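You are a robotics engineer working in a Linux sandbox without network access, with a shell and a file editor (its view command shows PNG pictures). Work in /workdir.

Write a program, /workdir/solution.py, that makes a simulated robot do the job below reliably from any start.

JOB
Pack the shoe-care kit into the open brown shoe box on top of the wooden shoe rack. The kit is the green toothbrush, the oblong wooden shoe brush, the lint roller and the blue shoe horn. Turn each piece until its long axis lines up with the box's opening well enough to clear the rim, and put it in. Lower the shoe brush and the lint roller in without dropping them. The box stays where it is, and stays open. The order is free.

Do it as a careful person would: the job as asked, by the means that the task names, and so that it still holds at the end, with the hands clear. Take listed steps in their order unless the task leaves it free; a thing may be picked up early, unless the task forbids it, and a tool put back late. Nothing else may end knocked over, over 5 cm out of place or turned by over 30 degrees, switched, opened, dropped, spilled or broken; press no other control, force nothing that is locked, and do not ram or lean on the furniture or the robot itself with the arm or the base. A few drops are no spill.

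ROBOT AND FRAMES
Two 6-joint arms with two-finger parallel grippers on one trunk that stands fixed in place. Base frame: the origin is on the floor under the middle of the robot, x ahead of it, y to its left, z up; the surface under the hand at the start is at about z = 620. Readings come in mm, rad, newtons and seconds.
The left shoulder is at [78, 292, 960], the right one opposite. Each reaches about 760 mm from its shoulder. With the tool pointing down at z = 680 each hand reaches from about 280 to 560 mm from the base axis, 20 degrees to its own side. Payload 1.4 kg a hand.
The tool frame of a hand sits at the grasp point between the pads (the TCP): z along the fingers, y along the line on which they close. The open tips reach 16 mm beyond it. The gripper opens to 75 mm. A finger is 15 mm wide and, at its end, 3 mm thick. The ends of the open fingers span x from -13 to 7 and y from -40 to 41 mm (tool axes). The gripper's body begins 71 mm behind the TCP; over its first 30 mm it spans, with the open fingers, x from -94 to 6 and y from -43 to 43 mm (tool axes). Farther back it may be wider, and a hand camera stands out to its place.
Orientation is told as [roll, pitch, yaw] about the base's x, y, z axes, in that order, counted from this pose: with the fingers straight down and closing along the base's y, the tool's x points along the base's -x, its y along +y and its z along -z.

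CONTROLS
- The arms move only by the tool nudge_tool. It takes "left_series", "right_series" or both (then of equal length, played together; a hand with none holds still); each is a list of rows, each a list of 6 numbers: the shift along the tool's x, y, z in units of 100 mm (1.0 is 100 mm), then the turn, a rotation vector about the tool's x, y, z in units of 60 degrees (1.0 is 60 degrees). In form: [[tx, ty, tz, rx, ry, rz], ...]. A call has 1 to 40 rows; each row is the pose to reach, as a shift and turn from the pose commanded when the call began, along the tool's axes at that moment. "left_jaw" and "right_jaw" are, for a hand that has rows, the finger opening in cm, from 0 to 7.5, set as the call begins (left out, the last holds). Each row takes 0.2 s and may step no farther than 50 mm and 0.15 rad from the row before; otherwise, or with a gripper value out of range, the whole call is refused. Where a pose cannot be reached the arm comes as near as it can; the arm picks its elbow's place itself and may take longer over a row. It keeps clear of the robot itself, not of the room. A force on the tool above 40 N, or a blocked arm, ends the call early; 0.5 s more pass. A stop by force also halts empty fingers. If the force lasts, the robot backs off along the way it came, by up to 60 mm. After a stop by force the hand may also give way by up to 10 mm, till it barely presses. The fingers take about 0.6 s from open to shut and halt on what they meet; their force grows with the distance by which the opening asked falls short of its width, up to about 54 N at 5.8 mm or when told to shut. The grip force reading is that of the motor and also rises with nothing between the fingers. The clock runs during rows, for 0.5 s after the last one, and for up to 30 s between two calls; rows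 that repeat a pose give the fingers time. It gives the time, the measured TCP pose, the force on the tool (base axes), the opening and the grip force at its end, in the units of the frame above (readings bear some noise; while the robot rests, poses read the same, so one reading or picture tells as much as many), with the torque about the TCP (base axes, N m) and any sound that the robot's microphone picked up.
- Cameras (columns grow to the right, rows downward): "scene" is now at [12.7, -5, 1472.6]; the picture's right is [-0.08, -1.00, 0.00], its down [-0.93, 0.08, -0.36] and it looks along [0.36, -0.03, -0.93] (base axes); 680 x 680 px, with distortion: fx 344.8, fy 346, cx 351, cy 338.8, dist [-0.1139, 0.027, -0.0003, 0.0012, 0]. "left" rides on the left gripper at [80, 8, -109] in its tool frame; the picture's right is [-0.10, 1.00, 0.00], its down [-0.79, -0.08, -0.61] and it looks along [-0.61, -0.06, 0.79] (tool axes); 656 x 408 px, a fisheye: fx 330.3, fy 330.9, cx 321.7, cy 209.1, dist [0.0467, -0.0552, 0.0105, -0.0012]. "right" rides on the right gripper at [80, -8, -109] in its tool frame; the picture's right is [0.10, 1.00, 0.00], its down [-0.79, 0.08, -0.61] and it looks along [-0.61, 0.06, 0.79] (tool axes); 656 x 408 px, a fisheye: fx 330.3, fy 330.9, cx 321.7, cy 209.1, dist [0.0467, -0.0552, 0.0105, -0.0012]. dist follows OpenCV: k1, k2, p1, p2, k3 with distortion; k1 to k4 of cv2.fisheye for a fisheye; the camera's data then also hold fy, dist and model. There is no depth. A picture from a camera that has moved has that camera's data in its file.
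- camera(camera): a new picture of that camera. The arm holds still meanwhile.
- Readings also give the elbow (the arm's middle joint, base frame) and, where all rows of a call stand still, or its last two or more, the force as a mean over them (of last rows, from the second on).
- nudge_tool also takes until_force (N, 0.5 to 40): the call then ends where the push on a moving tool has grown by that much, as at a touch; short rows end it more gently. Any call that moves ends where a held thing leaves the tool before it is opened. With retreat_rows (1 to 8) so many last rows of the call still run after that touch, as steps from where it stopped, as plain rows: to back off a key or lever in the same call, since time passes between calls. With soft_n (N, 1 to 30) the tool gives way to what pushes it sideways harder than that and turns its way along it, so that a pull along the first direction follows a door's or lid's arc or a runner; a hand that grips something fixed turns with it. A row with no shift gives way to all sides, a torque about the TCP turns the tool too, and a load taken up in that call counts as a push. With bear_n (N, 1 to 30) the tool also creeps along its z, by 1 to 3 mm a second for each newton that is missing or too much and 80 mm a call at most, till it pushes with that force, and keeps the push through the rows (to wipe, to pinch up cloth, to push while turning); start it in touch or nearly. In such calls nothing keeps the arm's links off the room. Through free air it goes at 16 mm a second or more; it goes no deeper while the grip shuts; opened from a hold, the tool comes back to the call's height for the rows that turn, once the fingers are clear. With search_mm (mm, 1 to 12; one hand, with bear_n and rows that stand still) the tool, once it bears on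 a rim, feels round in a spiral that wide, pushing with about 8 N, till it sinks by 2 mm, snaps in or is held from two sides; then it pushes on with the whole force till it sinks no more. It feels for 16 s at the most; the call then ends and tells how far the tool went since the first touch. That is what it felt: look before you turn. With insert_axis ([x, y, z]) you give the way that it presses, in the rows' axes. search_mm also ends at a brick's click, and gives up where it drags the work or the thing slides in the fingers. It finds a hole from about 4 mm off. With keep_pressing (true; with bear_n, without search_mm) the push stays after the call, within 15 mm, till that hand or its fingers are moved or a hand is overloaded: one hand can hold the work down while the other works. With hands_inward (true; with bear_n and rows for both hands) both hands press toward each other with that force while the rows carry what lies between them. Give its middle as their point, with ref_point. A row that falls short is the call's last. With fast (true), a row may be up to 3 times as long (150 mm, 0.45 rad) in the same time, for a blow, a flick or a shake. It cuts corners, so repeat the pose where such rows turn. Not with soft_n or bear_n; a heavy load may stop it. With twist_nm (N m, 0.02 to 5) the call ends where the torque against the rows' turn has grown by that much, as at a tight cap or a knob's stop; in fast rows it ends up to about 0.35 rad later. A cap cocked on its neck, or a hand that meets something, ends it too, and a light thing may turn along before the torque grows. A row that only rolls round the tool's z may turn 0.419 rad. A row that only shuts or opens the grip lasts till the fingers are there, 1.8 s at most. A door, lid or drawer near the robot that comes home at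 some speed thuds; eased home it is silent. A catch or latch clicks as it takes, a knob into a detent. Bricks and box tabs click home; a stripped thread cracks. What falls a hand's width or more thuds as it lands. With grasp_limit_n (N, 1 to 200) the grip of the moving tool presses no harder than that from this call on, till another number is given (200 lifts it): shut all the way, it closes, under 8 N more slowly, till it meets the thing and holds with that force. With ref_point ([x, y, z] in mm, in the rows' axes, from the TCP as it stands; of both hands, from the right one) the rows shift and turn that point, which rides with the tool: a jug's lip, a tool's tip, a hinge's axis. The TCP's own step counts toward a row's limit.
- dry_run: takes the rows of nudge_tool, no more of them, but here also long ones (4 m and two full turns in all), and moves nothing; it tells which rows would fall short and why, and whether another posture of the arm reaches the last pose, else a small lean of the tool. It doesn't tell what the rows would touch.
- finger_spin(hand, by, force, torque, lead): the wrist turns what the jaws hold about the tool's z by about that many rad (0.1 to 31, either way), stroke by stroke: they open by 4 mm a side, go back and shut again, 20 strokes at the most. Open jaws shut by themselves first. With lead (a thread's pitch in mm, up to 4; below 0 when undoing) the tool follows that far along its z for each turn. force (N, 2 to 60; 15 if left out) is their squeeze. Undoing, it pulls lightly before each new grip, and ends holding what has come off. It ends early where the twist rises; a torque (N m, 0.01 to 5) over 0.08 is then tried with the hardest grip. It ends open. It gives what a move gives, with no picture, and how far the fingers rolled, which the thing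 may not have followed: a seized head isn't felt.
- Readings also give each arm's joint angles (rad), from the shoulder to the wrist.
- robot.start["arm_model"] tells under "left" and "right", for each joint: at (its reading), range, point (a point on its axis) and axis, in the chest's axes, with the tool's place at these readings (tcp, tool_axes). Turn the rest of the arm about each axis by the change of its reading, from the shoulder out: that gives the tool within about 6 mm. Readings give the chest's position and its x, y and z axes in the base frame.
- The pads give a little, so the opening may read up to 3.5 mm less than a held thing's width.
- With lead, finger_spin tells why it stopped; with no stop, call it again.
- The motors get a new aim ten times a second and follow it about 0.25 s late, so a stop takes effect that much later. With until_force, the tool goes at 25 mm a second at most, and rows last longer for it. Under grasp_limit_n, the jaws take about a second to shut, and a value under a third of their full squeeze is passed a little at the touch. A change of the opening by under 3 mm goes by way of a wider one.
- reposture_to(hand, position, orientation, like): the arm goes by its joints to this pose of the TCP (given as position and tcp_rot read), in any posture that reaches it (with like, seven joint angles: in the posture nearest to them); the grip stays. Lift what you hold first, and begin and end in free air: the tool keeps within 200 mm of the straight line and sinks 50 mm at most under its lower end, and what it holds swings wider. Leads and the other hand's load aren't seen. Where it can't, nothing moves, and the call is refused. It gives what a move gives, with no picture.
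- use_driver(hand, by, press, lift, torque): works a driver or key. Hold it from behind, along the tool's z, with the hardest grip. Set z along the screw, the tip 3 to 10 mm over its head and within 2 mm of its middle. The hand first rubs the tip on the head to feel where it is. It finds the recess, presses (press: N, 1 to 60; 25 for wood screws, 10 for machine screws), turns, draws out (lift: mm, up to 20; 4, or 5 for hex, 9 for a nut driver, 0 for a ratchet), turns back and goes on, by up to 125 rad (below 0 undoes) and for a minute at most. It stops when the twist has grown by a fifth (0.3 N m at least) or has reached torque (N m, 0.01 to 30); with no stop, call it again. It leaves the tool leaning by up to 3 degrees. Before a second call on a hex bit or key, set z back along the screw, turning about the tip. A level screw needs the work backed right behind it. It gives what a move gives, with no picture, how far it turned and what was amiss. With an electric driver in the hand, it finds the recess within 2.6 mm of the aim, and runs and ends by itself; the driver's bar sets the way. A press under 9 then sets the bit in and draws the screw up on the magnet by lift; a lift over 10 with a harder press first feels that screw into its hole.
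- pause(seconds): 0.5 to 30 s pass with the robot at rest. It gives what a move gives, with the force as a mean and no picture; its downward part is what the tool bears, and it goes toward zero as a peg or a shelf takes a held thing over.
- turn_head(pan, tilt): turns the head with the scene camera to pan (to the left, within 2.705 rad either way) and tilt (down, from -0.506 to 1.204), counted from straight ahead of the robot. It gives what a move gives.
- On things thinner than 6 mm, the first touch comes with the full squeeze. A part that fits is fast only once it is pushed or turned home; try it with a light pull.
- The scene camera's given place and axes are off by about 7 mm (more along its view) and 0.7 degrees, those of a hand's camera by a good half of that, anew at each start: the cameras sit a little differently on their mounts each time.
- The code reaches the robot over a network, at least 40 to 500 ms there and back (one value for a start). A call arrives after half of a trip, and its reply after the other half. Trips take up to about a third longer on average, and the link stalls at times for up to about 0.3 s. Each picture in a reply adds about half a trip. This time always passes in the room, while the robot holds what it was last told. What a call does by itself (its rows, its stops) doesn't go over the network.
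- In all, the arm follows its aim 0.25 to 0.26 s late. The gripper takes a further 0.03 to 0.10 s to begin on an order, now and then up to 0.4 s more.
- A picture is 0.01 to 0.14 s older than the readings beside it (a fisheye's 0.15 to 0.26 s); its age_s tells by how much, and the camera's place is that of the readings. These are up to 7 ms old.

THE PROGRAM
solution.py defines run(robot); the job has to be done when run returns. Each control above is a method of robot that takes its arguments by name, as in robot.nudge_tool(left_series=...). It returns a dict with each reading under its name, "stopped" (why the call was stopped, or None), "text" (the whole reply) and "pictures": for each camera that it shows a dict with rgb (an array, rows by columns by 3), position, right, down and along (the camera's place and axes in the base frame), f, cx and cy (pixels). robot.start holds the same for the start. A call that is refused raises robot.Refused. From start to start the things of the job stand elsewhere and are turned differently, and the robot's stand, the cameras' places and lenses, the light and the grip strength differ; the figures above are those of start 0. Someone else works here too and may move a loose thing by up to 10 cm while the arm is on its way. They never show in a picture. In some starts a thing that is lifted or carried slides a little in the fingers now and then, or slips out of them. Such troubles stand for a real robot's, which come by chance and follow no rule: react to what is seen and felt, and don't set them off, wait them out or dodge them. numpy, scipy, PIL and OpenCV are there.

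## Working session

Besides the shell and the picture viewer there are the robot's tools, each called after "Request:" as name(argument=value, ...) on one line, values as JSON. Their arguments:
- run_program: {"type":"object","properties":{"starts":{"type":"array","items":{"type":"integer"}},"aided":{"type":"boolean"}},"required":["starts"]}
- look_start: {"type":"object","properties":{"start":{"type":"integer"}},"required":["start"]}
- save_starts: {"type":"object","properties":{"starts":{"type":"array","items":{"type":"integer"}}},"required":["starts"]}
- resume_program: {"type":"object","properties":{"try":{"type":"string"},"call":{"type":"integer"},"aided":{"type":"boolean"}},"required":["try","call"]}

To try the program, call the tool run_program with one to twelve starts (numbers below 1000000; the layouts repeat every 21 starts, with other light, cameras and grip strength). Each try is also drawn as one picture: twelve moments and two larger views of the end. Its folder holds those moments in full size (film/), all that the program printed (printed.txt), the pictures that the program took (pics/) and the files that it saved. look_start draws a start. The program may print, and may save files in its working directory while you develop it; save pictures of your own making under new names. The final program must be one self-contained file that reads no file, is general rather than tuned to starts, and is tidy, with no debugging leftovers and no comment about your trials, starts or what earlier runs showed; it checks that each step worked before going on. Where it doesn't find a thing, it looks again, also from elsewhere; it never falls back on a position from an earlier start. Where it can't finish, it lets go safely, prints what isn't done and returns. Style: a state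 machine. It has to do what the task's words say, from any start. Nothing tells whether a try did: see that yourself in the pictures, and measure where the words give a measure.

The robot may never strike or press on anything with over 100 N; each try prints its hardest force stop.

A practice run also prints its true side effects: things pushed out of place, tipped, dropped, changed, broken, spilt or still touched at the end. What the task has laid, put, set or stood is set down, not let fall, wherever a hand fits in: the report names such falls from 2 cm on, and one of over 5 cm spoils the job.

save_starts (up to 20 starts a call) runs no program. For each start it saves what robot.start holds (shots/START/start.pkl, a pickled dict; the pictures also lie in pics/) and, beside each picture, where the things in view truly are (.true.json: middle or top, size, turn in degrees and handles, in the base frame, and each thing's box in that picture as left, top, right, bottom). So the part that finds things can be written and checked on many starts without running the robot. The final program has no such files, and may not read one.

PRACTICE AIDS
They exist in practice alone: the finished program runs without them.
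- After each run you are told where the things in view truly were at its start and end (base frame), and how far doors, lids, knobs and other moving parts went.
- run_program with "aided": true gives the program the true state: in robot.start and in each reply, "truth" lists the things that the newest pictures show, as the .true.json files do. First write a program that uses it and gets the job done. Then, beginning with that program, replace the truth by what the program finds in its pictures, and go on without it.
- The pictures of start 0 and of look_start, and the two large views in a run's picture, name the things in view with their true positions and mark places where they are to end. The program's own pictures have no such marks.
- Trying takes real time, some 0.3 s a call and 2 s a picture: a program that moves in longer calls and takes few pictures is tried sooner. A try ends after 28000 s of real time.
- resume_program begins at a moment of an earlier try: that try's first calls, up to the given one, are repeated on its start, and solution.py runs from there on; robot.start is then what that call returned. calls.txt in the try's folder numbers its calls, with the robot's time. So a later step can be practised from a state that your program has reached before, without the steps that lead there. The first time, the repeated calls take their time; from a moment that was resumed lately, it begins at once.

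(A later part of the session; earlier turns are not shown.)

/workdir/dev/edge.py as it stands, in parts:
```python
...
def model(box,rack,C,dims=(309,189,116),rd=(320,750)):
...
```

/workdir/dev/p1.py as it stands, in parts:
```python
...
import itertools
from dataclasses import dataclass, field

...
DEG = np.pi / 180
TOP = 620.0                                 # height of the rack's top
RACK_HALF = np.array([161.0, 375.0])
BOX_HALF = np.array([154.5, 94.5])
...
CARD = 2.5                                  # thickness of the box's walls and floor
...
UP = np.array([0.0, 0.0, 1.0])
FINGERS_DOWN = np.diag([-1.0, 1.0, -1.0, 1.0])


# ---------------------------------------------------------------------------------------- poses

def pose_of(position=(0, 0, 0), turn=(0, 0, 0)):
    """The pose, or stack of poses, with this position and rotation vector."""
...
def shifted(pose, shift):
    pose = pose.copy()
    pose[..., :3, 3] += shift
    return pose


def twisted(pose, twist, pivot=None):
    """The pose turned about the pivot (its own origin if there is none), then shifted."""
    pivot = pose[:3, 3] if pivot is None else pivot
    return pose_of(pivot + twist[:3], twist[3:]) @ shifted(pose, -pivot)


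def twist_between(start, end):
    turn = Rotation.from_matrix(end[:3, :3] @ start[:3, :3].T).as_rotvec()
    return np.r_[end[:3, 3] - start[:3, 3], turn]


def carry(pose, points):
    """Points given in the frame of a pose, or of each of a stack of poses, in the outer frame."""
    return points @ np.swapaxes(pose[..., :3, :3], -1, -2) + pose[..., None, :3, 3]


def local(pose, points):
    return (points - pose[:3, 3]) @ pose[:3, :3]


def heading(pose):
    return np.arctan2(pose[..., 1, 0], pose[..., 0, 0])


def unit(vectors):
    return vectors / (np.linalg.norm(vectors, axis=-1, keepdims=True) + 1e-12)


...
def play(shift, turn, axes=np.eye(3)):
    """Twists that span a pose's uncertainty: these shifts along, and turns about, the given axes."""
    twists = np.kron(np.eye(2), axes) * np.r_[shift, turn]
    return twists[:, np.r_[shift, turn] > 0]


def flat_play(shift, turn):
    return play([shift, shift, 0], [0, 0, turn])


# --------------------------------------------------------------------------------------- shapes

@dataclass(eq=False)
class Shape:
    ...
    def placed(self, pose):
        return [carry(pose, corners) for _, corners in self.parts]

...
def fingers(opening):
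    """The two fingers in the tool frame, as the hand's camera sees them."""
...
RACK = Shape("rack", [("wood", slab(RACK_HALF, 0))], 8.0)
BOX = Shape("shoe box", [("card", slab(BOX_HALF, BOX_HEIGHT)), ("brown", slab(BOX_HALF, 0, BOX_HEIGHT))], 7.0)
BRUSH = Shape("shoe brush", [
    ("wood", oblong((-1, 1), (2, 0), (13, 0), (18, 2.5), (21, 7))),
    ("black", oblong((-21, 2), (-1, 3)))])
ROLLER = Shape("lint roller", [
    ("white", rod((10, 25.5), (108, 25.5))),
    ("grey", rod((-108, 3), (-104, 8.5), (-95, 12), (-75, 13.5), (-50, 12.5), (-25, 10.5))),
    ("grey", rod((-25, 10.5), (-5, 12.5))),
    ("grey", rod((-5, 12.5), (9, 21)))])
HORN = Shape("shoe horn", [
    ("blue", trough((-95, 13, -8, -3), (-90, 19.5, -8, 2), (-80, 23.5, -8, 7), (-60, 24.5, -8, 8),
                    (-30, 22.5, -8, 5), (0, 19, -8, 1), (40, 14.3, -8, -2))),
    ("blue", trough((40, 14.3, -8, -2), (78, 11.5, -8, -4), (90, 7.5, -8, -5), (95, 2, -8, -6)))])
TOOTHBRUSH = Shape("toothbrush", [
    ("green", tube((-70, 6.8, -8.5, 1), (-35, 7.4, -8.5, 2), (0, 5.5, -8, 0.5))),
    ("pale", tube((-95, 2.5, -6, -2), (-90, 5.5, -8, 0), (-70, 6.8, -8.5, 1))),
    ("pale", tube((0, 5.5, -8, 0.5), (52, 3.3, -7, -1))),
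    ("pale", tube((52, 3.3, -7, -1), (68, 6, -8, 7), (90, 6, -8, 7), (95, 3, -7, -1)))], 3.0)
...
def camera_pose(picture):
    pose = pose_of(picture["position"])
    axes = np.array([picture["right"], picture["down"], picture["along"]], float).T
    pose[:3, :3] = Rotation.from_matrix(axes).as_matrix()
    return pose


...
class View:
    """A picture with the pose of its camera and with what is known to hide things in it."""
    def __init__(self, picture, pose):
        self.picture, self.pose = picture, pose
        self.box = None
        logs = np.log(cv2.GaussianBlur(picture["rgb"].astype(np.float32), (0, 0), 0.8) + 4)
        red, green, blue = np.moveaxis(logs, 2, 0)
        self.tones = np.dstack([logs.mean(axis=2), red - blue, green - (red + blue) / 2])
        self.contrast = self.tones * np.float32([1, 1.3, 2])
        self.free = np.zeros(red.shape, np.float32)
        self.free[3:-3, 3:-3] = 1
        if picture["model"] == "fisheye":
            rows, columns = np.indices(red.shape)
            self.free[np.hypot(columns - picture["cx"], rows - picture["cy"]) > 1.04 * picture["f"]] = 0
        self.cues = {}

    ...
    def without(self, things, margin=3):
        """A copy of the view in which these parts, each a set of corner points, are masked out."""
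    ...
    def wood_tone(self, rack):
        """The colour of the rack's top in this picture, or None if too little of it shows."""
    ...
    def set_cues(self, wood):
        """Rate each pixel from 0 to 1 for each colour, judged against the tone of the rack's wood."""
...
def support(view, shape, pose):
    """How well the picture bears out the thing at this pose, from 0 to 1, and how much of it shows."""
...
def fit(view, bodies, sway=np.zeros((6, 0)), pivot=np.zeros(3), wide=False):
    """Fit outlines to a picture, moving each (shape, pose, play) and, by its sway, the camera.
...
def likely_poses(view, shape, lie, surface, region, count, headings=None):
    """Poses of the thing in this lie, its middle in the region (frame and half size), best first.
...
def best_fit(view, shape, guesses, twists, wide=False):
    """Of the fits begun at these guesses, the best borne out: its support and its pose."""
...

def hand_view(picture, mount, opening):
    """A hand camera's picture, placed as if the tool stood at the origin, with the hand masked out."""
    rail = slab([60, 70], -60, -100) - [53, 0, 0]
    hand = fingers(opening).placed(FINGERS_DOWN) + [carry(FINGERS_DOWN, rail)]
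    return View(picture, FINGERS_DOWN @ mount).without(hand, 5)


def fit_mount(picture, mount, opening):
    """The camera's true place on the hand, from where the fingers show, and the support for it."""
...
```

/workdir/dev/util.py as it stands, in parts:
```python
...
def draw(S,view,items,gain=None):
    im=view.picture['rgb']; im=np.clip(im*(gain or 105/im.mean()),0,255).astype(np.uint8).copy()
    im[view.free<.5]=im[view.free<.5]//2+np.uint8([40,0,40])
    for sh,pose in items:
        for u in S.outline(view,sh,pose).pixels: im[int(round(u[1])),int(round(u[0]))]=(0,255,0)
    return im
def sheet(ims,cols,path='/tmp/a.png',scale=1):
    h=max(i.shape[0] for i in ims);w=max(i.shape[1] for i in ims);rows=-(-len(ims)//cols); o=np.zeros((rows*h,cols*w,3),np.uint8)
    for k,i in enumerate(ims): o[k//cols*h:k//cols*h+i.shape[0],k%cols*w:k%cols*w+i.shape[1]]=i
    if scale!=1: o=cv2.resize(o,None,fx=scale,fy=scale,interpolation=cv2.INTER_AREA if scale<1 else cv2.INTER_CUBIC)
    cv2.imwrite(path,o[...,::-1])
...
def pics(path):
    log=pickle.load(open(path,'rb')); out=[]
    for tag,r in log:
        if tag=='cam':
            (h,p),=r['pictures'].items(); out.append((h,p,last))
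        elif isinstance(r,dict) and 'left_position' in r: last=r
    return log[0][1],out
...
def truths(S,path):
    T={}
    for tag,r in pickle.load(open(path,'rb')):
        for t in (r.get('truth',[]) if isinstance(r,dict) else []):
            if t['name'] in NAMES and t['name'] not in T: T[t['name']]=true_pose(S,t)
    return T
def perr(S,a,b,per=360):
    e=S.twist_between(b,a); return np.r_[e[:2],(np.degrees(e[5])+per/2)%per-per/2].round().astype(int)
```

```bash
cd /workdir/dev; cat > p2.py <<'EOF'


# ------------------------------------------------------------------------------------------ arms

def stance_of(pose):
    """A tool pose as position, lean from the vertical (a level rotation vector) and spin."""
    axis = np.cross(-UP, pose[:3, 2])
    lean = unit(axis) * np.arctan2(np.linalg.norm(axis), -pose[2, 2])
    return np.r_[pose[:3, 3], lean[:2], heading(pose_of(turn=-lean) @ pose @ FINGERS_DOWN)]


def tool_pose(stances):
    stances = np.array(stances, float)
    lean, spin = stances[..., 3:] * [1, 1, 0], stances[..., 3:] * UP
    return pose_of(stances[..., :3], lean) @ pose_of(turn=spin) @ FINGERS_DOWN


def way_through(poses, step):
    """Tool poses from the first of these through the others, a row's step apart."""
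    marks = np.array([stance_of(pose) for pose in poses])
    sides = np.diff(marks, axis=0)
    turns = np.linalg.norm(sides[:, 3:5], axis=1) + np.abs(sides[:, 5])
    way = np.r_[0, np.cumsum(np.maximum(np.linalg.norm(sides[:, :3], axis=1) / step, turns / 0.12) + 1e-6)]
    rows = np.linspace(0, way[-1], int(way[-1]) + 2)[1:]
    return tool_pose(np.stack([np.interp(rows, way, column) for column in marks.T], axis=1))


def drawn_back(pose, distance):
    """The tool pose moved back along its fingers."""
    return shifted(pose, -distance * pose[..., :3, 2])


def raised(pose, height):
    """The pose lifted to this height, unless it is higher already."""
    return shifted(pose, np.multiply.outer(np.maximum(height - pose[..., 2, 3], 0), UP))


class Linkage:
    """An arm's inverse kinematics in closed form: a turret, three parallel joints and a wrist."""

    def __init__(self, model, chest):
        joints = [0, 1, 3, 4, 5, 6]
        turret, shoulder, elbow, knuckle, fifth, sixth = np.array(model["point"])[joints] + chest
        axis = unit(np.array(model["axis"][5]))
        wrist = fifth + axis * ((sixth - fifth) @ axis)
        self.limits = np.array(model["range"])[joints]
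        self.turret = np.r_[turret[:2], shoulder[2]]
        self.lengths = np.linalg.norm(np.diff([self.turret, shoulder, elbow, knuckle, wrist], axis=0), axis=1)
        self.kink = model["at"][3] - np.arccos(unit(elbow - shoulder) @ unit(knuckle - elbow))
        self.wrist = np.array(model["tool_axes"]) @ (wrist - chest - model["tcp"])

    def solve(self, poses):
        """For each tool pose: the reach left to spare, a point on each joint's axis, and the axes."""
        offset, upper, fore, link = self.lengths
        tool_x, tool_z = poses[..., :3, 0], poses[..., :3, 2]
        wrist = carry(poses, self.wrist[None])[..., 0, :]
        out = unit((wrist - self.turret) * [1, 1, 0])
        across = np.cross(UP, out)

        def dot(a, b):
            return (a * b).sum(axis=-1)

        def pointing(angle):
            return np.sin(angle)[..., None] * out + np.cos(angle)[..., None] * UP

        slope = np.arctan2(dot(tool_z, out), tool_z[..., 2]) % (2 * np.pi)
        shoulder, knuckle = self.turret + offset * out, wrist - link * pointing(slope)
        span = knuckle - shoulder
        bend = np.arccos(np.clip((dot(span, span) - upper ** 2 - fore ** 2) / (2 * upper * fore), -1, 1))
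        dip = (np.arctan2(dot(span, out), span[..., 2])
               - np.arctan2(fore * np.sin(bend), upper + fore * np.cos(bend)))
        fifth = pointing(slope - np.pi / 2)
        angles = np.stack([-np.arctan2(out[..., 1], out[..., 0]), dip, bend + self.kink,
                           slope - dip - bend - self.kink, np.arccos(-dot(tool_z, across)),
                           np.arctan2(dot(np.cross(fifth, tool_x), tool_z), -dot(fifth, tool_x))], axis=-1)
        room = np.minimum(angles - self.limits[:, 0], self.limits[:, 1] - angles).min(axis=-1)
        spare = np.minimum(upper + fore - np.linalg.norm(span, axis=-1), 200 * (room - 0.06))
        points = [self.turret + 0 * out, shoulder, shoulder + upper * pointing(dip), knuckle, wrist, wrist]
        axes = [0 * out - UP, across, across, across, fifth, -tool_z]
        return spare, np.stack(points, axis=-2), np.stack(axes, axis=-2)


class Arm:
    """One arm with its camera. Goals are true poses, which differ from the readings.

    That difference is estimated as an offset of each joint plus a twist, and kept up to date from
    the camera's pictures by a Kalman filter.
    """

    def __init__(self, robot, name):
        self.robot, self.name = robot, name
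        self.side = 1 if name == "left" else -1
        self.linkage = Linkage(robot.start["arm_model"][name], np.array(robot.start["chest position"]))
        self.take(robot.start)
        self.command = self.looked_from = self.reading
        self.lag = np.zeros(6)              # twist from the reading to the command, in free air
        self.mount = np.linalg.inv(self.reading) @ camera_pose(robot.start["pictures"][name])
        self.errors = np.zeros(12)
        self.doubt = np.diag(np.r_[np.array([0.7, 0.7, 0.9, 2, 2, 2]) * DEG, 7, 7, 3, [0.5 * DEG] * 3] ** 2)
        self.wood = None                    # the rack's tone to this camera, known once calibrated
        self.parked = False

    def take(self, reply):
        turn = Rotation.from_euler("xyz", reply[self.name + "_tcp_rot"]).as_rotvec()
        self.reading = pose_of(reply[self.name + "_position"], turn) @ FINGERS_DOWN
        self.opening = reply[self.name + "_width"]

    def error_rates(self, pose):
        _, points, axes = self.linkage.solve(pose)
        return np.hstack([np.hstack([np.cross(axes, pose[:3, 3] - points), axes]).T, np.eye(6)])

    @property
    def pose(self):
        return twisted(self.reading, self.error_rates(self.reading) @ self.errors)

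    def solve(self, poses):
        """The linkage's solution for true tool poses."""
        spare, points, axes = self.linkage.solve(shifted(poses, -self.errors[6:9]))
        return spare, points + self.errors[6:9], axes

    def command_for(self, goal):
        reading = goal
        for _ in range(2):
            reading = twisted(goal, -self.error_rates(reading) @ self.errors)
        return twisted(reading, self.lag)

    def sway(self):
        """The twists that span the doubt about the true pose, which grows as the arm moves."""
        moved = np.linalg.norm(twist_between(self.looked_from, self.reading) / ([150] * 3 + [0.7] * 3))
        self.doubt[6:, 6:] += np.diag(np.r_[[1.8] * 3, [0.45 * DEG] * 3] ** 2) * min(0.15 + moved, 1.5)
        self.looked_from = self.reading
        rates = self.error_rates(self.reading)
        return np.linalg.cholesky(rates @ self.doubt @ rates.T)

    def learn(self, sway, found, covariance):
        """Take in what a fit found for the camera, in units of the sway."""
        gain = self.doubt @ self.error_rates(self.reading).T @ np.linalg.inv(sway).T
        self.errors += gain @ found
        self.doubt -= gain @ (np.eye(6) - covariance) @ gain.T

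    def follow(self, way, **options):
        """Command these poses row by row. Returns whether that went through without a stop."""
        self.parked = False
        for first in range(0, len(way), 20):
            poses = way[first:first + 20]
            rows = np.linalg.inv(self.command) @ poses
            turns = Rotation.from_matrix(rows[:, :3, :3]).as_rotvec()
            series = np.hstack([rows[:, :3, 3] / 100, turns / (60 * DEG)]).tolist()
            reply = self.robot.nudge_tool(**{self.name + "_series": series + series[-1:]}, **options)
            self.take(reply)
            if reply["stopped"]:
                line = way_through([self.command, *poses], 1.0)
                nearest = line[np.linalg.norm(line[:, :3, 3] - self.reading[:3, 3], axis=1).argmin()]
                self.command = nearest if "row's line" in reply["text"] else self.reading
                return False
            self.command = poses[-1]
        return True

    def miss(self, goal):
        return np.linalg.norm(self.pose[:3, 3] - goal[:3, 3])

    def move(self, *goals, step=30.0, within=20.0, **options):
        """Go through the goals in free air, and tell whether the last one was reached."""
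        for _ in range(3):
            before = self.miss(goals[-1])
            way = way_through([self.command] + [self.command_for(goal) for goal in goals], step)
            if self.follow(way, **options):
                lag = twist_between(self.reading, self.command)
                if np.linalg.norm(lag[:3]) > 28:
                    return False
                self.lag = np.clip(lag, [-12] * 3 + [-3 * DEG] * 3, [12] * 3 + [3 * DEG] * 3)
                if self.miss(goals[-1]) < within:
                    return True
            elif "until_force" not in options or self.miss(goals[-1]) > before - 5:
                return False
            goals = goals[-1:]
        return self.miss(goals[-1]) < within + 5

    def touch_down(self, goal):
        """Sink to the goal and on till the hand no longer follows. Returns its height over the goal."""
        aim = self.command_for(goal)
        for depth in range(3, 24, 4):
            height = self.reading[2, 3]
            self.follow(way_through([self.command, shifted(aim, -depth * UP)], 10.0), until_force=GUARD)
            if height - self.reading[2, 3] < 1.5:
                break
        return self.pose[2, 3] - goal[2, 3]

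    def ease_off(self):
        """Stop pressing on what the hand touches."""
        self.follow(way_through([self.command, twisted(self.reading, self.lag)], 10.0))

    def set_jaw(self, opening):
        jaw = {self.name + "_jaw": float(np.clip(opening / 10, 0, 7.5))}
        self.take(self.robot.nudge_tool(**{self.name + "_series": [[0.0] * 6] * 2}, **jaw))

    def picture(self):
        return self.robot.camera(camera=self.name)["pictures"][self.name]
EOF
cat > p3.py <<'EOF'


# ----------------------------------------------------------------------------------------- scene

@dataclass(eq=False)
class Piece:
    """A piece of the kit: how it may be gripped, and what is known of it."""
    shape: Shape
    bulk: list                              # balls that fill it, each as x and radius
    grips: tuple                            # first, best and last x at which to grip it
    widths: list                            # its width there, each as x and width
    roll_limit: float                       # how far the hand may lean across it
    tip_height: float                       # of the fingertips over the surface, 0 for a flat piece
    lies: tuple = (0,)                      # quarter turns about its length in which it may lie
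    pose: np.ndarray = None
    packed: bool = False
    tries: int = 0

    def __post_init__(self):
        stations, radii = np.array(self.bulk, float).T
        self.centres, self.radii = np.outer(stations, [1, 0, 0]), radii
        self.name, self.tall = self.shape.name, self.tip_height > 0

    def width(self, stations):
        return np.interp(stations, *np.array(self.widths).T)


def kit():
    """The pieces in the order of packing: the flat ones first, since the others may rest on them."""
    return [
        Piece(HORN, [(-74, 23), (-52, 24), (-28, 22), (-4, 19), (20, 17), (42, 14), (64, 12), (85, 10)],
              (-65, -30, 30), [(-60, 49), (-30, 45), (0, 38), (40, 29)], 16 * DEG, 0),
        Piece(TOOTHBRUSH, [(x, 7) for x in range(-88, 89, 16)],
              (-65, -30, 15), [(-35, 14.5), (0, 11), (50, 7)], 20 * DEG, 0),
        Piece(ROLLER, [(-96, 12), (-72, 13), (-48, 12), (-24, 11), (0, 14), (30, 26), (59, 26), (88, 26)],
              (-85, -45, -25), [(-75, 27), (-50, 25), (-25, 22)], 45 * DEG, 11),
        Piece(BRUSH, [(x, 25) for x in (-57, -34, -11, 11, 34, 57)],
              (-35, 0, 35), [(0, 50)], 16 * DEG, 16, (0, 1, 2, 3))]


def beyond(frame, half, points):
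    """How far points lie outside a level rectangle; negative inside it."""
    gaps = np.abs(local(frame, points)[..., :2]) - half
    return np.linalg.norm(np.maximum(gaps, 0), axis=-1) + np.minimum(gaps.max(axis=-1), 0)


class Scene:
    """Where the rack, the box and the pieces are, kept up to date from the pictures."""

    def __init__(self):
        self.rack = self.box = None
        self.pieces = kit()

    def find_box(self, view):
        view.box = None
        guesses = likely_poses(view, BOX, np.eye(4), TOP, (self.rack, RACK_HALF - 50), 6,
                               np.arange(0, 180, 5) * DEG)
        score, box = best_fit(view, BOX, guesses, flat_play(8, 3 * DEG))
        if score > 0.5:
            self.box = box
        view.box = self.box
        return score > 0.5

    def head_view(self, picture):
        """The scene camera's picture, set against the rack and the box; None if they aren't found."""
        view = View(picture, camera_pose(picture))
        ahead = pose_of([450, 0, TOP])
        wood = view.wood_tone(ahead)
        if wood is None:
            return None
        view.set_cues(wood)
        if self.rack is None:
            guesses = likely_poses(view, RACK, np.eye(4), TOP, (ahead, [150, 150]), 3,
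                                   np.arange(-6, 7, 3) * DEG)
            score, self.rack = best_fit(view, RACK, guesses, flat_play(15, 2 * DEG), wide=True)
            if score < 0.4 or not self.find_box(view):
                self.rack = None
                return None
            rack_play = flat_play(15, 0.7 * DEG)
        else:
            rack_play = flat_play(0, 0)
            fit(view, [(RACK, self.rack, rack_play)], HEAD_SWAY, view.pose[:3, 3], wide=True)
            if not self.find_box(view):
                return None
        view.set_cues(view.wood_tone(self.rack))
        bodies = [(RACK, self.rack, rack_play), (BOX, self.box, flat_play(10, 2 * DEG))]
        (self.rack, self.box), _, _ = fit(view, bodies, HEAD_SWAY, view.pose[:3, 3])
        view.box = self.box
        return view

    def hand_view(self, arm, held=None):
        """A new picture of the arm's camera, set against the rack and the box, which calibrates the arm.

        With held, a piece and its pose in the tool frame, that piece is left out of the fit.
        The view's `sure` tells whether the rack and the box showed where they should.
        """
        view = masked_view(arm.picture(), arm.mount, arm.opening)
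        view.pose, view.box = arm.pose @ arm.mount, self.box
        first = arm.wood is None
        wood = view.wood_tone(self.rack) if first else arm.wood
        if wood is None:
            return view
        view.set_cues(wood)
        clear = view.without(held[0].shape.placed(arm.pose @ held[1]), 10) if held else copy.copy(view)
        sway, start, pivot = arm.sway(), view.pose, arm.pose[:3, 3]
        rack = (RACK, self.rack, flat_play(0, 0))

        def borne_out(shape, pose):
            score, shown = support(clear, shape, pose)
            return score > 0.42 or (shown < 0.15 and not first)

        for wide in (first, True, True):
            clear.pose, clear.box = start, self.box
            (_, box), found, covariance = fit(clear, [rack, (BOX, self.box, flat_play(2, 0.5 * DEG))],
                                              sway, pivot, wide)
            if borne_out(BOX, box):
                view.sure = borne_out(RACK, self.rack) or support(clear, BOX, box)[1] > 0.5
                break
            if wide:
                clear.pose = start
                fit(clear, [rack], sway, pivot, first)
                if not self.find_box(clear):
                    break
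        if view.sure:
            arm.learn(sway, found, covariance)
            view.pose = arm.pose @ arm.mount
            view.box = self.box = box
            if first:
                arm.wood = view.wood_tone(self.rack)
        return view

    def in_box(self, piece, pose):
        return beyond(self.box, BOX_HALF, carry(pose, piece.centres)).max() < 0

    def plausible(self, piece, pose):
        """Whether the piece could lie so: on the rack, and not through a wall of the box."""
        gaps = beyond(self.box, BOX_HALF, carry(pose, piece.centres))
        return ((gaps.min() > 0 or gaps.max() < 0) and (np.abs(gaps) - piece.radii).min() > -9
                and beyond(self.rack, RACK_HALF, pose[:3, 3]) < 15)

    def fit_piece(self, view, piece, guesses, inside, wide=False):
        """The support and the pose of the best plausible fit, with the other pieces masked out."""
        if not inside:
            others = [other for other in self.pieces if other is not piece and other.pose is not None]
            view = view.without(BOX.placed(self.box) + [part for other in others
                                                        for part in other.shape.placed(other.pose)], 1)
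        twists = play([7, 7, 5 if inside else 0], [0, 0, 4 * DEG])
        fits = [best_fit(view, piece.shape, [guess], twists, wide) for guess in guesses]
        fits = [entry for entry in fits if self.plausible(piece, entry[1])]
        return max(fits, key=lambda entry: entry[0], default=(0.0, None))

    def track(self, view, piece):
        """Whether the piece shows about where it is thought to be; its pose is then updated."""
        if piece.pose is None or not view.cues:
            return False
        inside = self.in_box(piece, piece.pose)
        score, pose = self.fit_piece(view, piece, [piece.pose], inside, wide=True)
        if score > (SEEN_IN_BOX if inside else SEEN):
            piece.pose = pose
        return piece.pose is pose

    def search(self, view, piece, inside=False):
        """Whether the piece shows anywhere on the rack, or in the box; its pose is then updated."""
        if not view.cues:
            return False
        if inside:
            plain, surface, region = view, TOP + CARD + 4, (self.box, BOX_HALF - 10)
        else:
            others = [other for other in self.pieces if other is not piece and other.pose is not None]
            plain = view.without(BOX.placed(self.box) + [part for other in others
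                                                         for part in other.shape.placed(other.pose)], 2)
            surface, region = TOP, (self.rack, RACK_HALF)
        best = (0.0, None)
        for quarters in piece.lies:
            lie = pose_of(turn=[quarters * np.pi / 2, 0, 0])
            guesses = likely_poses(plain, piece.shape, lie, surface, region, 8)
            score, pose = self.fit_piece(view, piece, guesses, inside)
            best = max(best, (score - 0.05 * bool(quarters), pose), key=lambda entry: entry[0])
            if best[0] > FOUND + 0.08:
                break
        if best[0] > FOUND:
            piece.pose = best[1]
        return best[0] > FOUND
EOF
python - <<'EOF'
s=open('p1.py').read()
s=s.replace('def hand_view(picture','def masked_view(picture')
s=s.replace("        self.box = None\n        logs","        self.box, self.sure = None, False\n        logs")
s=s.replace("from dataclasses import dataclass, field","from dataclasses import dataclass")
s=s.replace("FINGERS_DOWN = np.diag([-1.0, 1.0, -1.0, 1.0])\n","""FINGERS_DOWN = np.diag([-1.0, 1.0, -1.0, 1.0])
GUARD = 12.0                                # force in N that ends a move towards something
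FOUND, SEEN, SEEN_IN_BOX = 0.62, 0.55, 0.42  # support that a search, and a second look, must reach
""")
s=s.replace('''def flat_play(shift, turn):
    return play([shift, shift, 0], [0, 0, turn])
''','''def flat_play(shift, turn):
    return play([shift, shift, 0], [0, 0, turn])


HEAD_SWAY = play([6, 6, 8], [0.5 * DEG] * 3)
''')
open('p1.py','w').write(s)
EOF
cat > build.sh <<'EOF'
#!/bin/sh
cd /workdir/dev; cat p1.py p2.py p3.py $(ls p4.py p5.py 2>/dev/null) > sol.py
EOF
chmod +x build.sh; ./build.sh
cat > t10.py <<'EOF'
import sol as S; from util import *
import time,sys
class Rb: pass
ims=[]
files=sorted(glob.glob('../runs/008_*/log.pkl'))
for f in files[int(sys.argv[1]):int(sys.argv[2])]:
    st,P=pics(f); T=truths(S,f); rb=Rb(); rb.start=st
    arms={h:S.Arm(rb,h) for h in('left','right')}; sc=S.Scene(); seen=set()
    def rel(p): return perr(S,np.linalg.inv(sc.box)@p.pose if 0 else p.pose,T[p.name],180 if p.shape is S.BRUSH else 360)
    print(f[12:-8])
    for h,p,r in P:
        t0=time.time()
        if h=='scene':
            v=sc.head_view(p); ok=[sc.search(v,q) for q in sc.pieces]
            print(' scene',ok,'box',perr(S,sc.box,T['shoe box'],180),*[rel(q) for q in sc.pieces if q.pose is not None],'%.1f'%(time.time()-t0)); continue
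        a=arms[h]; a.take(r); a.picture=lambda p=p:p
        if h not in seen:
            seen.add(h); a.mount,s=S.fit_mount(p,a.mount,a.opening); continue
        before=a.pose; v=sc.hand_view(a); ch=S.twist_between(before,a.pose)
        out=[h[0],v.sure,np.r_[ch[:3],np.degrees(ch[3:])].round(1),'rack %.2f/%.2f'%S.support(v,S.RACK,sc.rack),'box %.2f/%.2f'%S.support(v,S.BOX,sc.box),perr(S,sc.box,T['shoe box'],180)]
        for q in (sc.pieces[2:] if h=='left' else sc.pieces[:2]):
            how='T' if sc.track(v,q) else 'S' if sc.search(v,q) else '-'
            out+=[how]+(['%.2f/%.2f'%S.support(v,q.shape,q.pose),rel(q)] if q.pose is not None else [])
        print(' ',*out,'%.1f'%(time.time()-t0))
        ims.append(draw(S,v,[(S.RACK,sc.rack),(S.BOX,sc.box)]+[(q.shape,q.pose) for q in sc.pieces if q.pose is not None]))
sheet(ims[:12],3)
EOF
python t10.py 0 10
```

```text
start1
 scene [np.True_, np.True_, np.True_, np.True_] box [-3 -5  0] [-3 -8  0] [-4 -6  1] [-1 -2  0] [ 0 -6  0] 5.6
  l True [-4.3 -1.7  0.6  0.1  1.1  3.3] rack 0.69/0.72 box 0.71/0.83 [-4 -5  0] T 0.87/0.69 [-4 -5  0] - 0.36/1.00 [ 0 -6  0] 3.5
  l True [-2.4 -1.1  1.7 -0.1  0.3 -0. ] rack 0.88/0.28 box 0.78/0.37 [-5 -4  0] T 0.84/0.75 [-5 -4  0] T 0.55/0.86 [-5 -5  0] 0.1
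  l True [ 0.2 -3.1  0.7 -0.1 -0.1  0.1] rack 0.86/0.27 box 0.58/0.18 [-5 -6  0] T 0.83/0.73 [-6 -5  0] T 0.62/0.94 [-6 -4  0] 0.1
  r True [-3.6 -7.9  1.5 -1.3 -0.3 -2.6] rack 0.72/0.70 box 0.80/0.81 [-4 -6  0] T 0.93/1.00 [ -4 -10   0] T 0.86/1.00 [-4 -6  1] 0.1
  r True [-3.1  1.1  1.5  0.1  0.7 -0. ] rack 0.78/0.24 box 0.78/0.25 [-4 -7  0] T 0.92/0.85 [ -5 -12   0] T 0.83/1.00 [-6 -8 -1] 0.1
  r True [ 2.4  0.3 -0.6 -0.1 -0.1 -0.2] rack 0.79/0.31 box 0.75/0.37 [-4 -6  0] T 0.90/0.98 [ -5 -10   0] T 0.87/0.90 [-5 -5  0] 0.1
start10
 scene [np.True_, np.True_, np.True_, np.False_] box [-3  7  0] [-1  2  1] [-2  7 -1] [ 1 12  1] 5.7
  l True [-1.9  8.3 -0.5  1.1 -0.7 -1.8] rack 0.78/0.72 box 0.74/0.89 [-2  7  0] T 0.82/0.86 [-2  8  0] - 3.7
  l True [-3.   0.5  2.1 -0.3  0.2 -0.3] rack 0.78/0.28 box 0.72/0.31 [-2  7  0] T 0.73/1.00 [-4  9  2] - 3.4
  l True [ 0.6 -0.2 -1.   0.5 -0.1  0.3] rack 0.87/0.41 box 0.80/0.45 [-3  7  0] T 0.81/0.77 [-4  7  1] - 3.5
  r True [-1.6  5.7 -0.1  2.1  0.  -2.3] rack 0.76/0.72 box 0.75/0.91 [-1  7  0] T 0.89/0.69 [-1  3  1] T 0.86/0.91 [ 0  6 -1] 0.1
  r True [-2.2  3.4  1.6  0.3  0.6  0.2] rack 0.80/0.28 box 0.79/0.34 [-2  7  0] T 0.91/0.89 [-2  4  1] T 0.89/0.84 [-2  7  0] 0.1
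  r True [ 0.  -0.5  0.8  0.1  0.3  0.1] rack 0.86/0.37 box 0.82/0.38 [-3  8  0] T 0.91/0.85 [-2  4  1] T 0.90/0.82 [-2  7  0] 0.1
start11
 scene [np.True_, np.True_, np.True_, np.True_] box [-4  4  0] [-4  7  1] [-4  5 -1] [-2 10  0] [-2  5  0] 3.1
  l True [-3.5  5.5  0.1  0.5  0.3  4.5] rack 0.76/0.70 box 0.71/0.78 [-4  4  0] T 0.84/0.77 [-5  4  0] T 0.70/1.00 [-3  5  0] 0.1
  l True [-1.3 -3.6  1.3 -0.3  0.2 -0.3] rack 0.77/0.31 box 0.68/0.22 [-4  4  0] T 0.77/0.88 [-6  3  0] T 0.60/0.85 [-5  3  0] 0.1
  l True [-0.8  0.4 -0.   0.1 -0.   0.3] rack 0.80/0.30 box 0.82/0.27 [-5  3  0] T 0.81/0.81 [-5  2 -1] T 0.61/0.82 [-6  2  1] 0.1
  r True [-6.6  1.   0.1 -0.2  1.3  0.7] rack 0.77/0.70 box 0.82/0.69 [-4  3  0] T 0.90/1.00 [-6  8  0] T 0.87/1.00 [-6  4  0] 0.1
  r True [-1.7 -0.5  2.  -0.1  0.1 -0.1] rack 0.77/0.28 box 0.71/0.33 [-6  4  0] T 0.83/0.81 [-8  2  0] T 0.87/1.00 [-8  3  1] 0.1
  r True [ 0.7  1.5  0.  -0.2 -0.2  0.2] rack 0.75/0.39 box 0.76/0.61 [-7  3  0] T 0.88/0.54 [-9  5 -1] T 0.88/1.00 [-8  4  0] 0.1
start12
 scene [np.True_, np.True_, np.True_, np.True_] box [4 4 0] [ 4  1 -2] [3 5 1] [6 5 2] [6 7 0] 3.1
  l True [ 2.7 10.2 -0.8  2.2  1.4 -0.3] rack 0.71/0.65 box 0.76/0.79 [3 4 0] T 0.81/0.83 [4 4 1] T 0.72/1.00 [4 6 0] 0.1
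  l True [ 0.6 -3.4  2.5 -0.3 -0.2  0. ] rack 0.76/0.30 box 0.83/0.45 [3 5 0] T 0.79/0.89 [3 5 1] T 0.65/0.91 [2 3 0] 0.1
  l True [ 0.2 -0.8 -0.1  0.  -0.1 -0. ] rack 0.79/0.33 box 0.85/0.51 [2 4 0] T 0.76/0.67 [0 8 0] T 0.65/0.89 [2 3 0] 0.1
  r True [ 4.   4.4 -0.1 -0.1 -2.7 -1.8] rack 0.71/0.66 box 0.81/0.70 [5 3 0] T 0.93/0.87 [ 1 -1  0] T 0.86/1.00 [3 4 1] 0.1
  r True [-3.   1.3  2.6 -0.2  0.5  0.1] rack 0.80/0.25 box 0.80/0.24 [5 4 0] T 0.91/0.85 [1 0 0] T 0.84/0.88 [1 4 1] 0.1
  r True [-1.2 -1.6  0.7 -0.  -0.1 -0.4] rack 0.76/0.25 box 0.84/0.54 [3 6 0] T 0.86/0.65 [0 1 0] T 0.84/0.89 [1 5 0] 0.1
start3
 scene [np.True_, np.True_, np.True_, np.False_] box [ 4 -1 -1] [4 8 0] [ 4 -3  0] [  -7 -114  180] 5.4
  l True [-1.4  4.6  0.  -1.   2.1  3. ] rack 0.66/0.74 box 0.70/0.93 [ 2 -2 -1] T 0.67/0.77 [  -9 -117  179] - 3.6
  l True [ 0.5 -2.6  1.3 -0.8  0.1 -0.1] rack 0.55/0.29 box 0.62/0.29 [ 1 -2  0] T 0.58/0.77 [ -10 -116 -180] - 3.6
  l True [ 0.2 -1.3 -0.5  0.3  0.3  0.1] rack 0.77/0.38 box 0.80/0.41 [ 0 -2  0] T 0.67/0.74 [ -12 -122 -180] S 0.63/0.97 [ 1 -1  0] 3.6
  r True [-0.2 -4.1 -0.7 -1.9 -1.4  2.1] rack 0.72/0.74 box 0.73/0.91 [ 2 -3  0] T 0.80/1.00 [1 0 0] T 0.88/0.84 [ 1 -3  0] 0.1
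  r True [-0.3 -0.3  3.   0.   0.4  0.1] rack 0.88/0.28 box 0.80/0.47 [ 1 -3  0] T 0.93/0.87 [ 0 -6  0] T 0.90/0.66 [ 0 -3  0] 0.1
  r True [-0.6  1.3 -0.6  0.5  0.1  0. ] rack 0.80/0.26 box 0.71/0.26 [ 1 -2  0] T 0.92/0.63 [ 0 -2 -1] T 0.87/1.00 [-1 -3  0] 0.1
start5
 scene [np.True_, np.True_, np.True_, np.True_] box [5 0 0] [6 1 0] [ 7 -1  1] [6 1 1] [ 7 -5  0] 3.1
  l True [ 1.2  0.8 -2.   0.7 -0.4 -1.1] rack 0.75/0.79 box 0.74/0.74 [ 4 -1  0] T 0.84/0.94 [ 3 -2  1] - 0.40/1.00 [ 7 -5  0] 3.5
  l True [-0.4 -0.7  2.7  0.1  0.   0.1] rack 0.88/0.28 box 0.81/0.31 [ 3 -1  0] T 0.83/0.72 [3 0 0] T 0.61/0.86 [ 2 -2  0] 0.1
  l True [ 0.2 -1.7  1.3  0.   0.1  0.2] rack 0.87/0.24 box 0.54/0.17 [ 3 -1  0] T 0.81/0.81 [ 3 -2  0] T 0.71/1.00 [ 2 -1  1] 0.1
  r True [ 2.3 -4.6  2.2 -1.2 -0.9  1.6] rack 0.77/0.79 box 0.79/0.82 [ 5 -3  0] T 0.91/1.00 [4 0 0] T 0.83/0.76 [ 6 -4  0] 0.1
  r True [-0.9 -0.6 -0.3  0.2  0.2  0.3] rack 0.84/0.28 box 0.71/0.26 [ 5 -3  0] T 0.93/0.81 [3 0 0] T 0.88/0.67 [ 5 -4  0] 0.1
  r True [ 0.1  1.8  0.2  0.4  0.4 -0.2] rack 0.79/0.27 box 0.85/0.41 [ 5 -3  0] T 0.87/1.00 [ 4 -2  0] T 0.89/0.73 [ 5 -4  0] 0.1
start6
 scene [np.True_, np.True_, np.True_, np.True_] box [-4  4  0] [0 5 2] [-1  4 -1] [-6  9  1] [-7  3  1] 3.0
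  l True [-7.5  8.  -0.5  1.4  1.   4.9] rack 0.67/0.72 box 0.68/0.93 [-6  4  0] T 0.83/0.92 [-9  6  2] T 0.63/1.00 [-9  4  1] 0.1
  l True [-0.4 -5.1  1.8 -0.5  0.4 -0.1] rack 0.77/0.34 box 0.70/0.35 [-7  3  1] T 0.75/0.88 [-9  3  0] T 0.60/0.91 [-9  1  0] 0.1
  l True [-0.3  0.6  0.5  0.2  0.1  0.1] rack 0.87/0.24 box 0.66/0.26 [-7  2  1] T 0.81/0.88 [-9  2  0] T 0.67/0.80 [-10   0   0] 0.1
  r True [-4.6 -1.6 -0.5 -1.7 -1.9  4.2] rack 0.69/0.73 box 0.71/0.91 [-7  2  1] T 0.89/1.00 [-3  6  1] T 0.85/1.00 [-4  4 -1] 0.1
  r True [-2.5 -0.6  1.9  0.2  0.2 -0.1] rack 0.85/0.34 box 0.75/0.37 [-8  2  1] T 0.83/0.79 [-5 -1  1] T 0.90/0.81 [-4  3  0] 0.1
  r True [0.8 4.  0.3 0.4 0.  0.2] rack 0.82/0.47 box 0.79/0.48 [-9  3  1] T 0.82/0.68 [-6  1  1] T 0.88/1.00 [-5  4  0] 0.1
start7
 scene [np.True_, np.True_, np.True_, np.True_] box [-6 -9  0] [ -6 -12   0] [ -7 -10   1] [-6 -7 -1] [-4 -7  0] 3.3
  l True [-8.  -3.9 -0.1  0.4 -0.4  3. ] rack 0.78/0.71 box 0.73/0.78 [-8 -9  0] T 0.83/0.81 [-7 -9  0] T 0.73/1.00 [-7 -7 -1] 0.1
  l True [ 0.2 -4.3  1.3 -0.3  0.2 -0.1] rack 0.72/0.32 box 0.85/0.50 [ -8 -10   0] T 0.83/0.70 [ -6 -10   0] T 0.60/0.84 [ -6 -11  -1] 0.1
  l True [0.3 0.4 0.1 0.2 0.  0.2] rack 0.72/0.29 box 0.82/0.54 [ -9 -10   0] T 0.85/0.82 [ -7 -11  -1] T 0.69/0.76 [ -6 -12  -1] 0.1
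  r True [-10.6 -14.   -0.1  -2.6   1.8   1.2] rack 0.74/0.74 box 0.82/0.69 [ -9 -10   0] T 0.93/1.00 [-10 -12   0] T 0.88/1.00 [-10  -9   0] 0.1
  r True [-1.3  0.3  1.1  0.   0.3 -0.1] rack 0.85/0.24 box 0.81/0.28 [ -9 -10   0] T 0.93/0.88 [-10 -14   0] T 0.86/1.00 [-10 -10   0] 0.1
  r True [ 1.3 -0.2 -0.8 -0.1  0.   0.1] rack 0.85/0.32 box 0.80/0.21 [ -9 -10   0] T 0.93/0.92 [-10 -12   0] T 0.87/0.94 [-11  -9   0] 0.1
start8
 scene [np.True_, np.True_, np.True_, np.True_] box [ 5 10 -1] [6 8 0] [ 5 11  2] [ 5 17  1] [ 5 12 -1] 3.1
  l True [ 2.1 14.1  1.3  2.6 -0.6  4. ] rack 0.69/0.65 box 0.71/0.82 [ 4 11  0] T 0.86/0.84 [ 2 12  0] T 0.62/1.00 [ 2 11  0] 0.1
  l True [-0.8 -0.4  0.8 -0.3  0.2 -0.4] rack 0.49/0.30 box 0.66/0.40 [ 2 11  0] T 0.74/0.91 [ 1 13  1] T 0.67/0.82 [ 3 12  0] 0.1
  l True [ 0.6 -1.4  1.2 -0.  -0.1  0.1] rack 0.60/0.22 box 0.73/0.23 [ 3 12  0] T 0.80/0.76 [ 1 14  1] T 0.75/0.95 [-3 12  0] 0.1
  r True [-0.   8.6  1.7  1.1  1.1 -2.9] rack 0.67/0.71 box 0.79/0.73 [ 3 11  0] T 0.92/0.85 [2 7 1] T 0.84/1.00 [ 3 12  1] 0.1
  r True [-1.   1.2  0.2 -0.   0.2  0.1] rack 0.75/0.25 box 0.84/0.24 [ 3 11  0] T 0.91/0.89 [2 6 0] T 0.83/0.66 [ 2 10  0] 0.1
  r True [ 3.8  1.5 -1.1  0.7  0.2  0.3] rack 0.80/0.41 box 0.85/0.47 [ 2 12  0] T 0.74/0.80 [2 9 0] T 0.86/0.90 [ 4 12  0] 0.1
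start9
 scene [np.True_, np.True_, np.True_, np.True_] box [-2 -4  1] [ 1 -5  1] [ 0 -6  2] [-3  0  1] [-4 -4  0] 5.7
  l True [-2.7 -1.4  0.3  1.2 -1.   3.4] rack 0.73/0.75 box 0.73/0.82 [-3 -4  1] T 0.83/0.97 [-5 -3  1] T 0.57/1.00 [-5 -5  0] 0.1
  l True [-0.7 -1.5  0.1 -0.3  0.1 -0.2] rack 0.75/0.29 box 0.76/0.51 [-3 -4  1] T 0.76/0.95 [-5 -3  2] T 0.60/0.81 [-3 -4  0] 0.1
  l True [-1.7 -1.6  1.4  0.1  0.5  0.2] rack 0.78/0.27 box 0.77/0.23 [-3 -5  1] T 0.82/0.89 [-5 -5  0] - 0.42/1.00 [-3 -4  0] 3.5
  r True [-4.8 -6.2  0.4  0.6  0.5 -2.7] rack 0.75/0.68 box 0.80/0.78 [-3 -5  1] T 0.92/1.00 [-2 -3  0] T 0.88/1.00 [-3 -5  1] 0.1
  r True [-2.4 -0.7 -0.4 -0.1  0.1  0.3] rack 0.75/0.44 box 0.86/0.31 [-5 -4  0] T 0.86/0.82 [-5 -8  0] T 0.88/0.80 [-5 -6  1] 0.1
  r True [ 0.5  2.   1.1  0.1 -0.1 -0. ] rack 0.65/0.37 box 0.87/0.22 [-5 -4  0] T 0.85/0.88 [-4 -6  0] T 0.87/0.91 [-4 -6  0] 0.1
```

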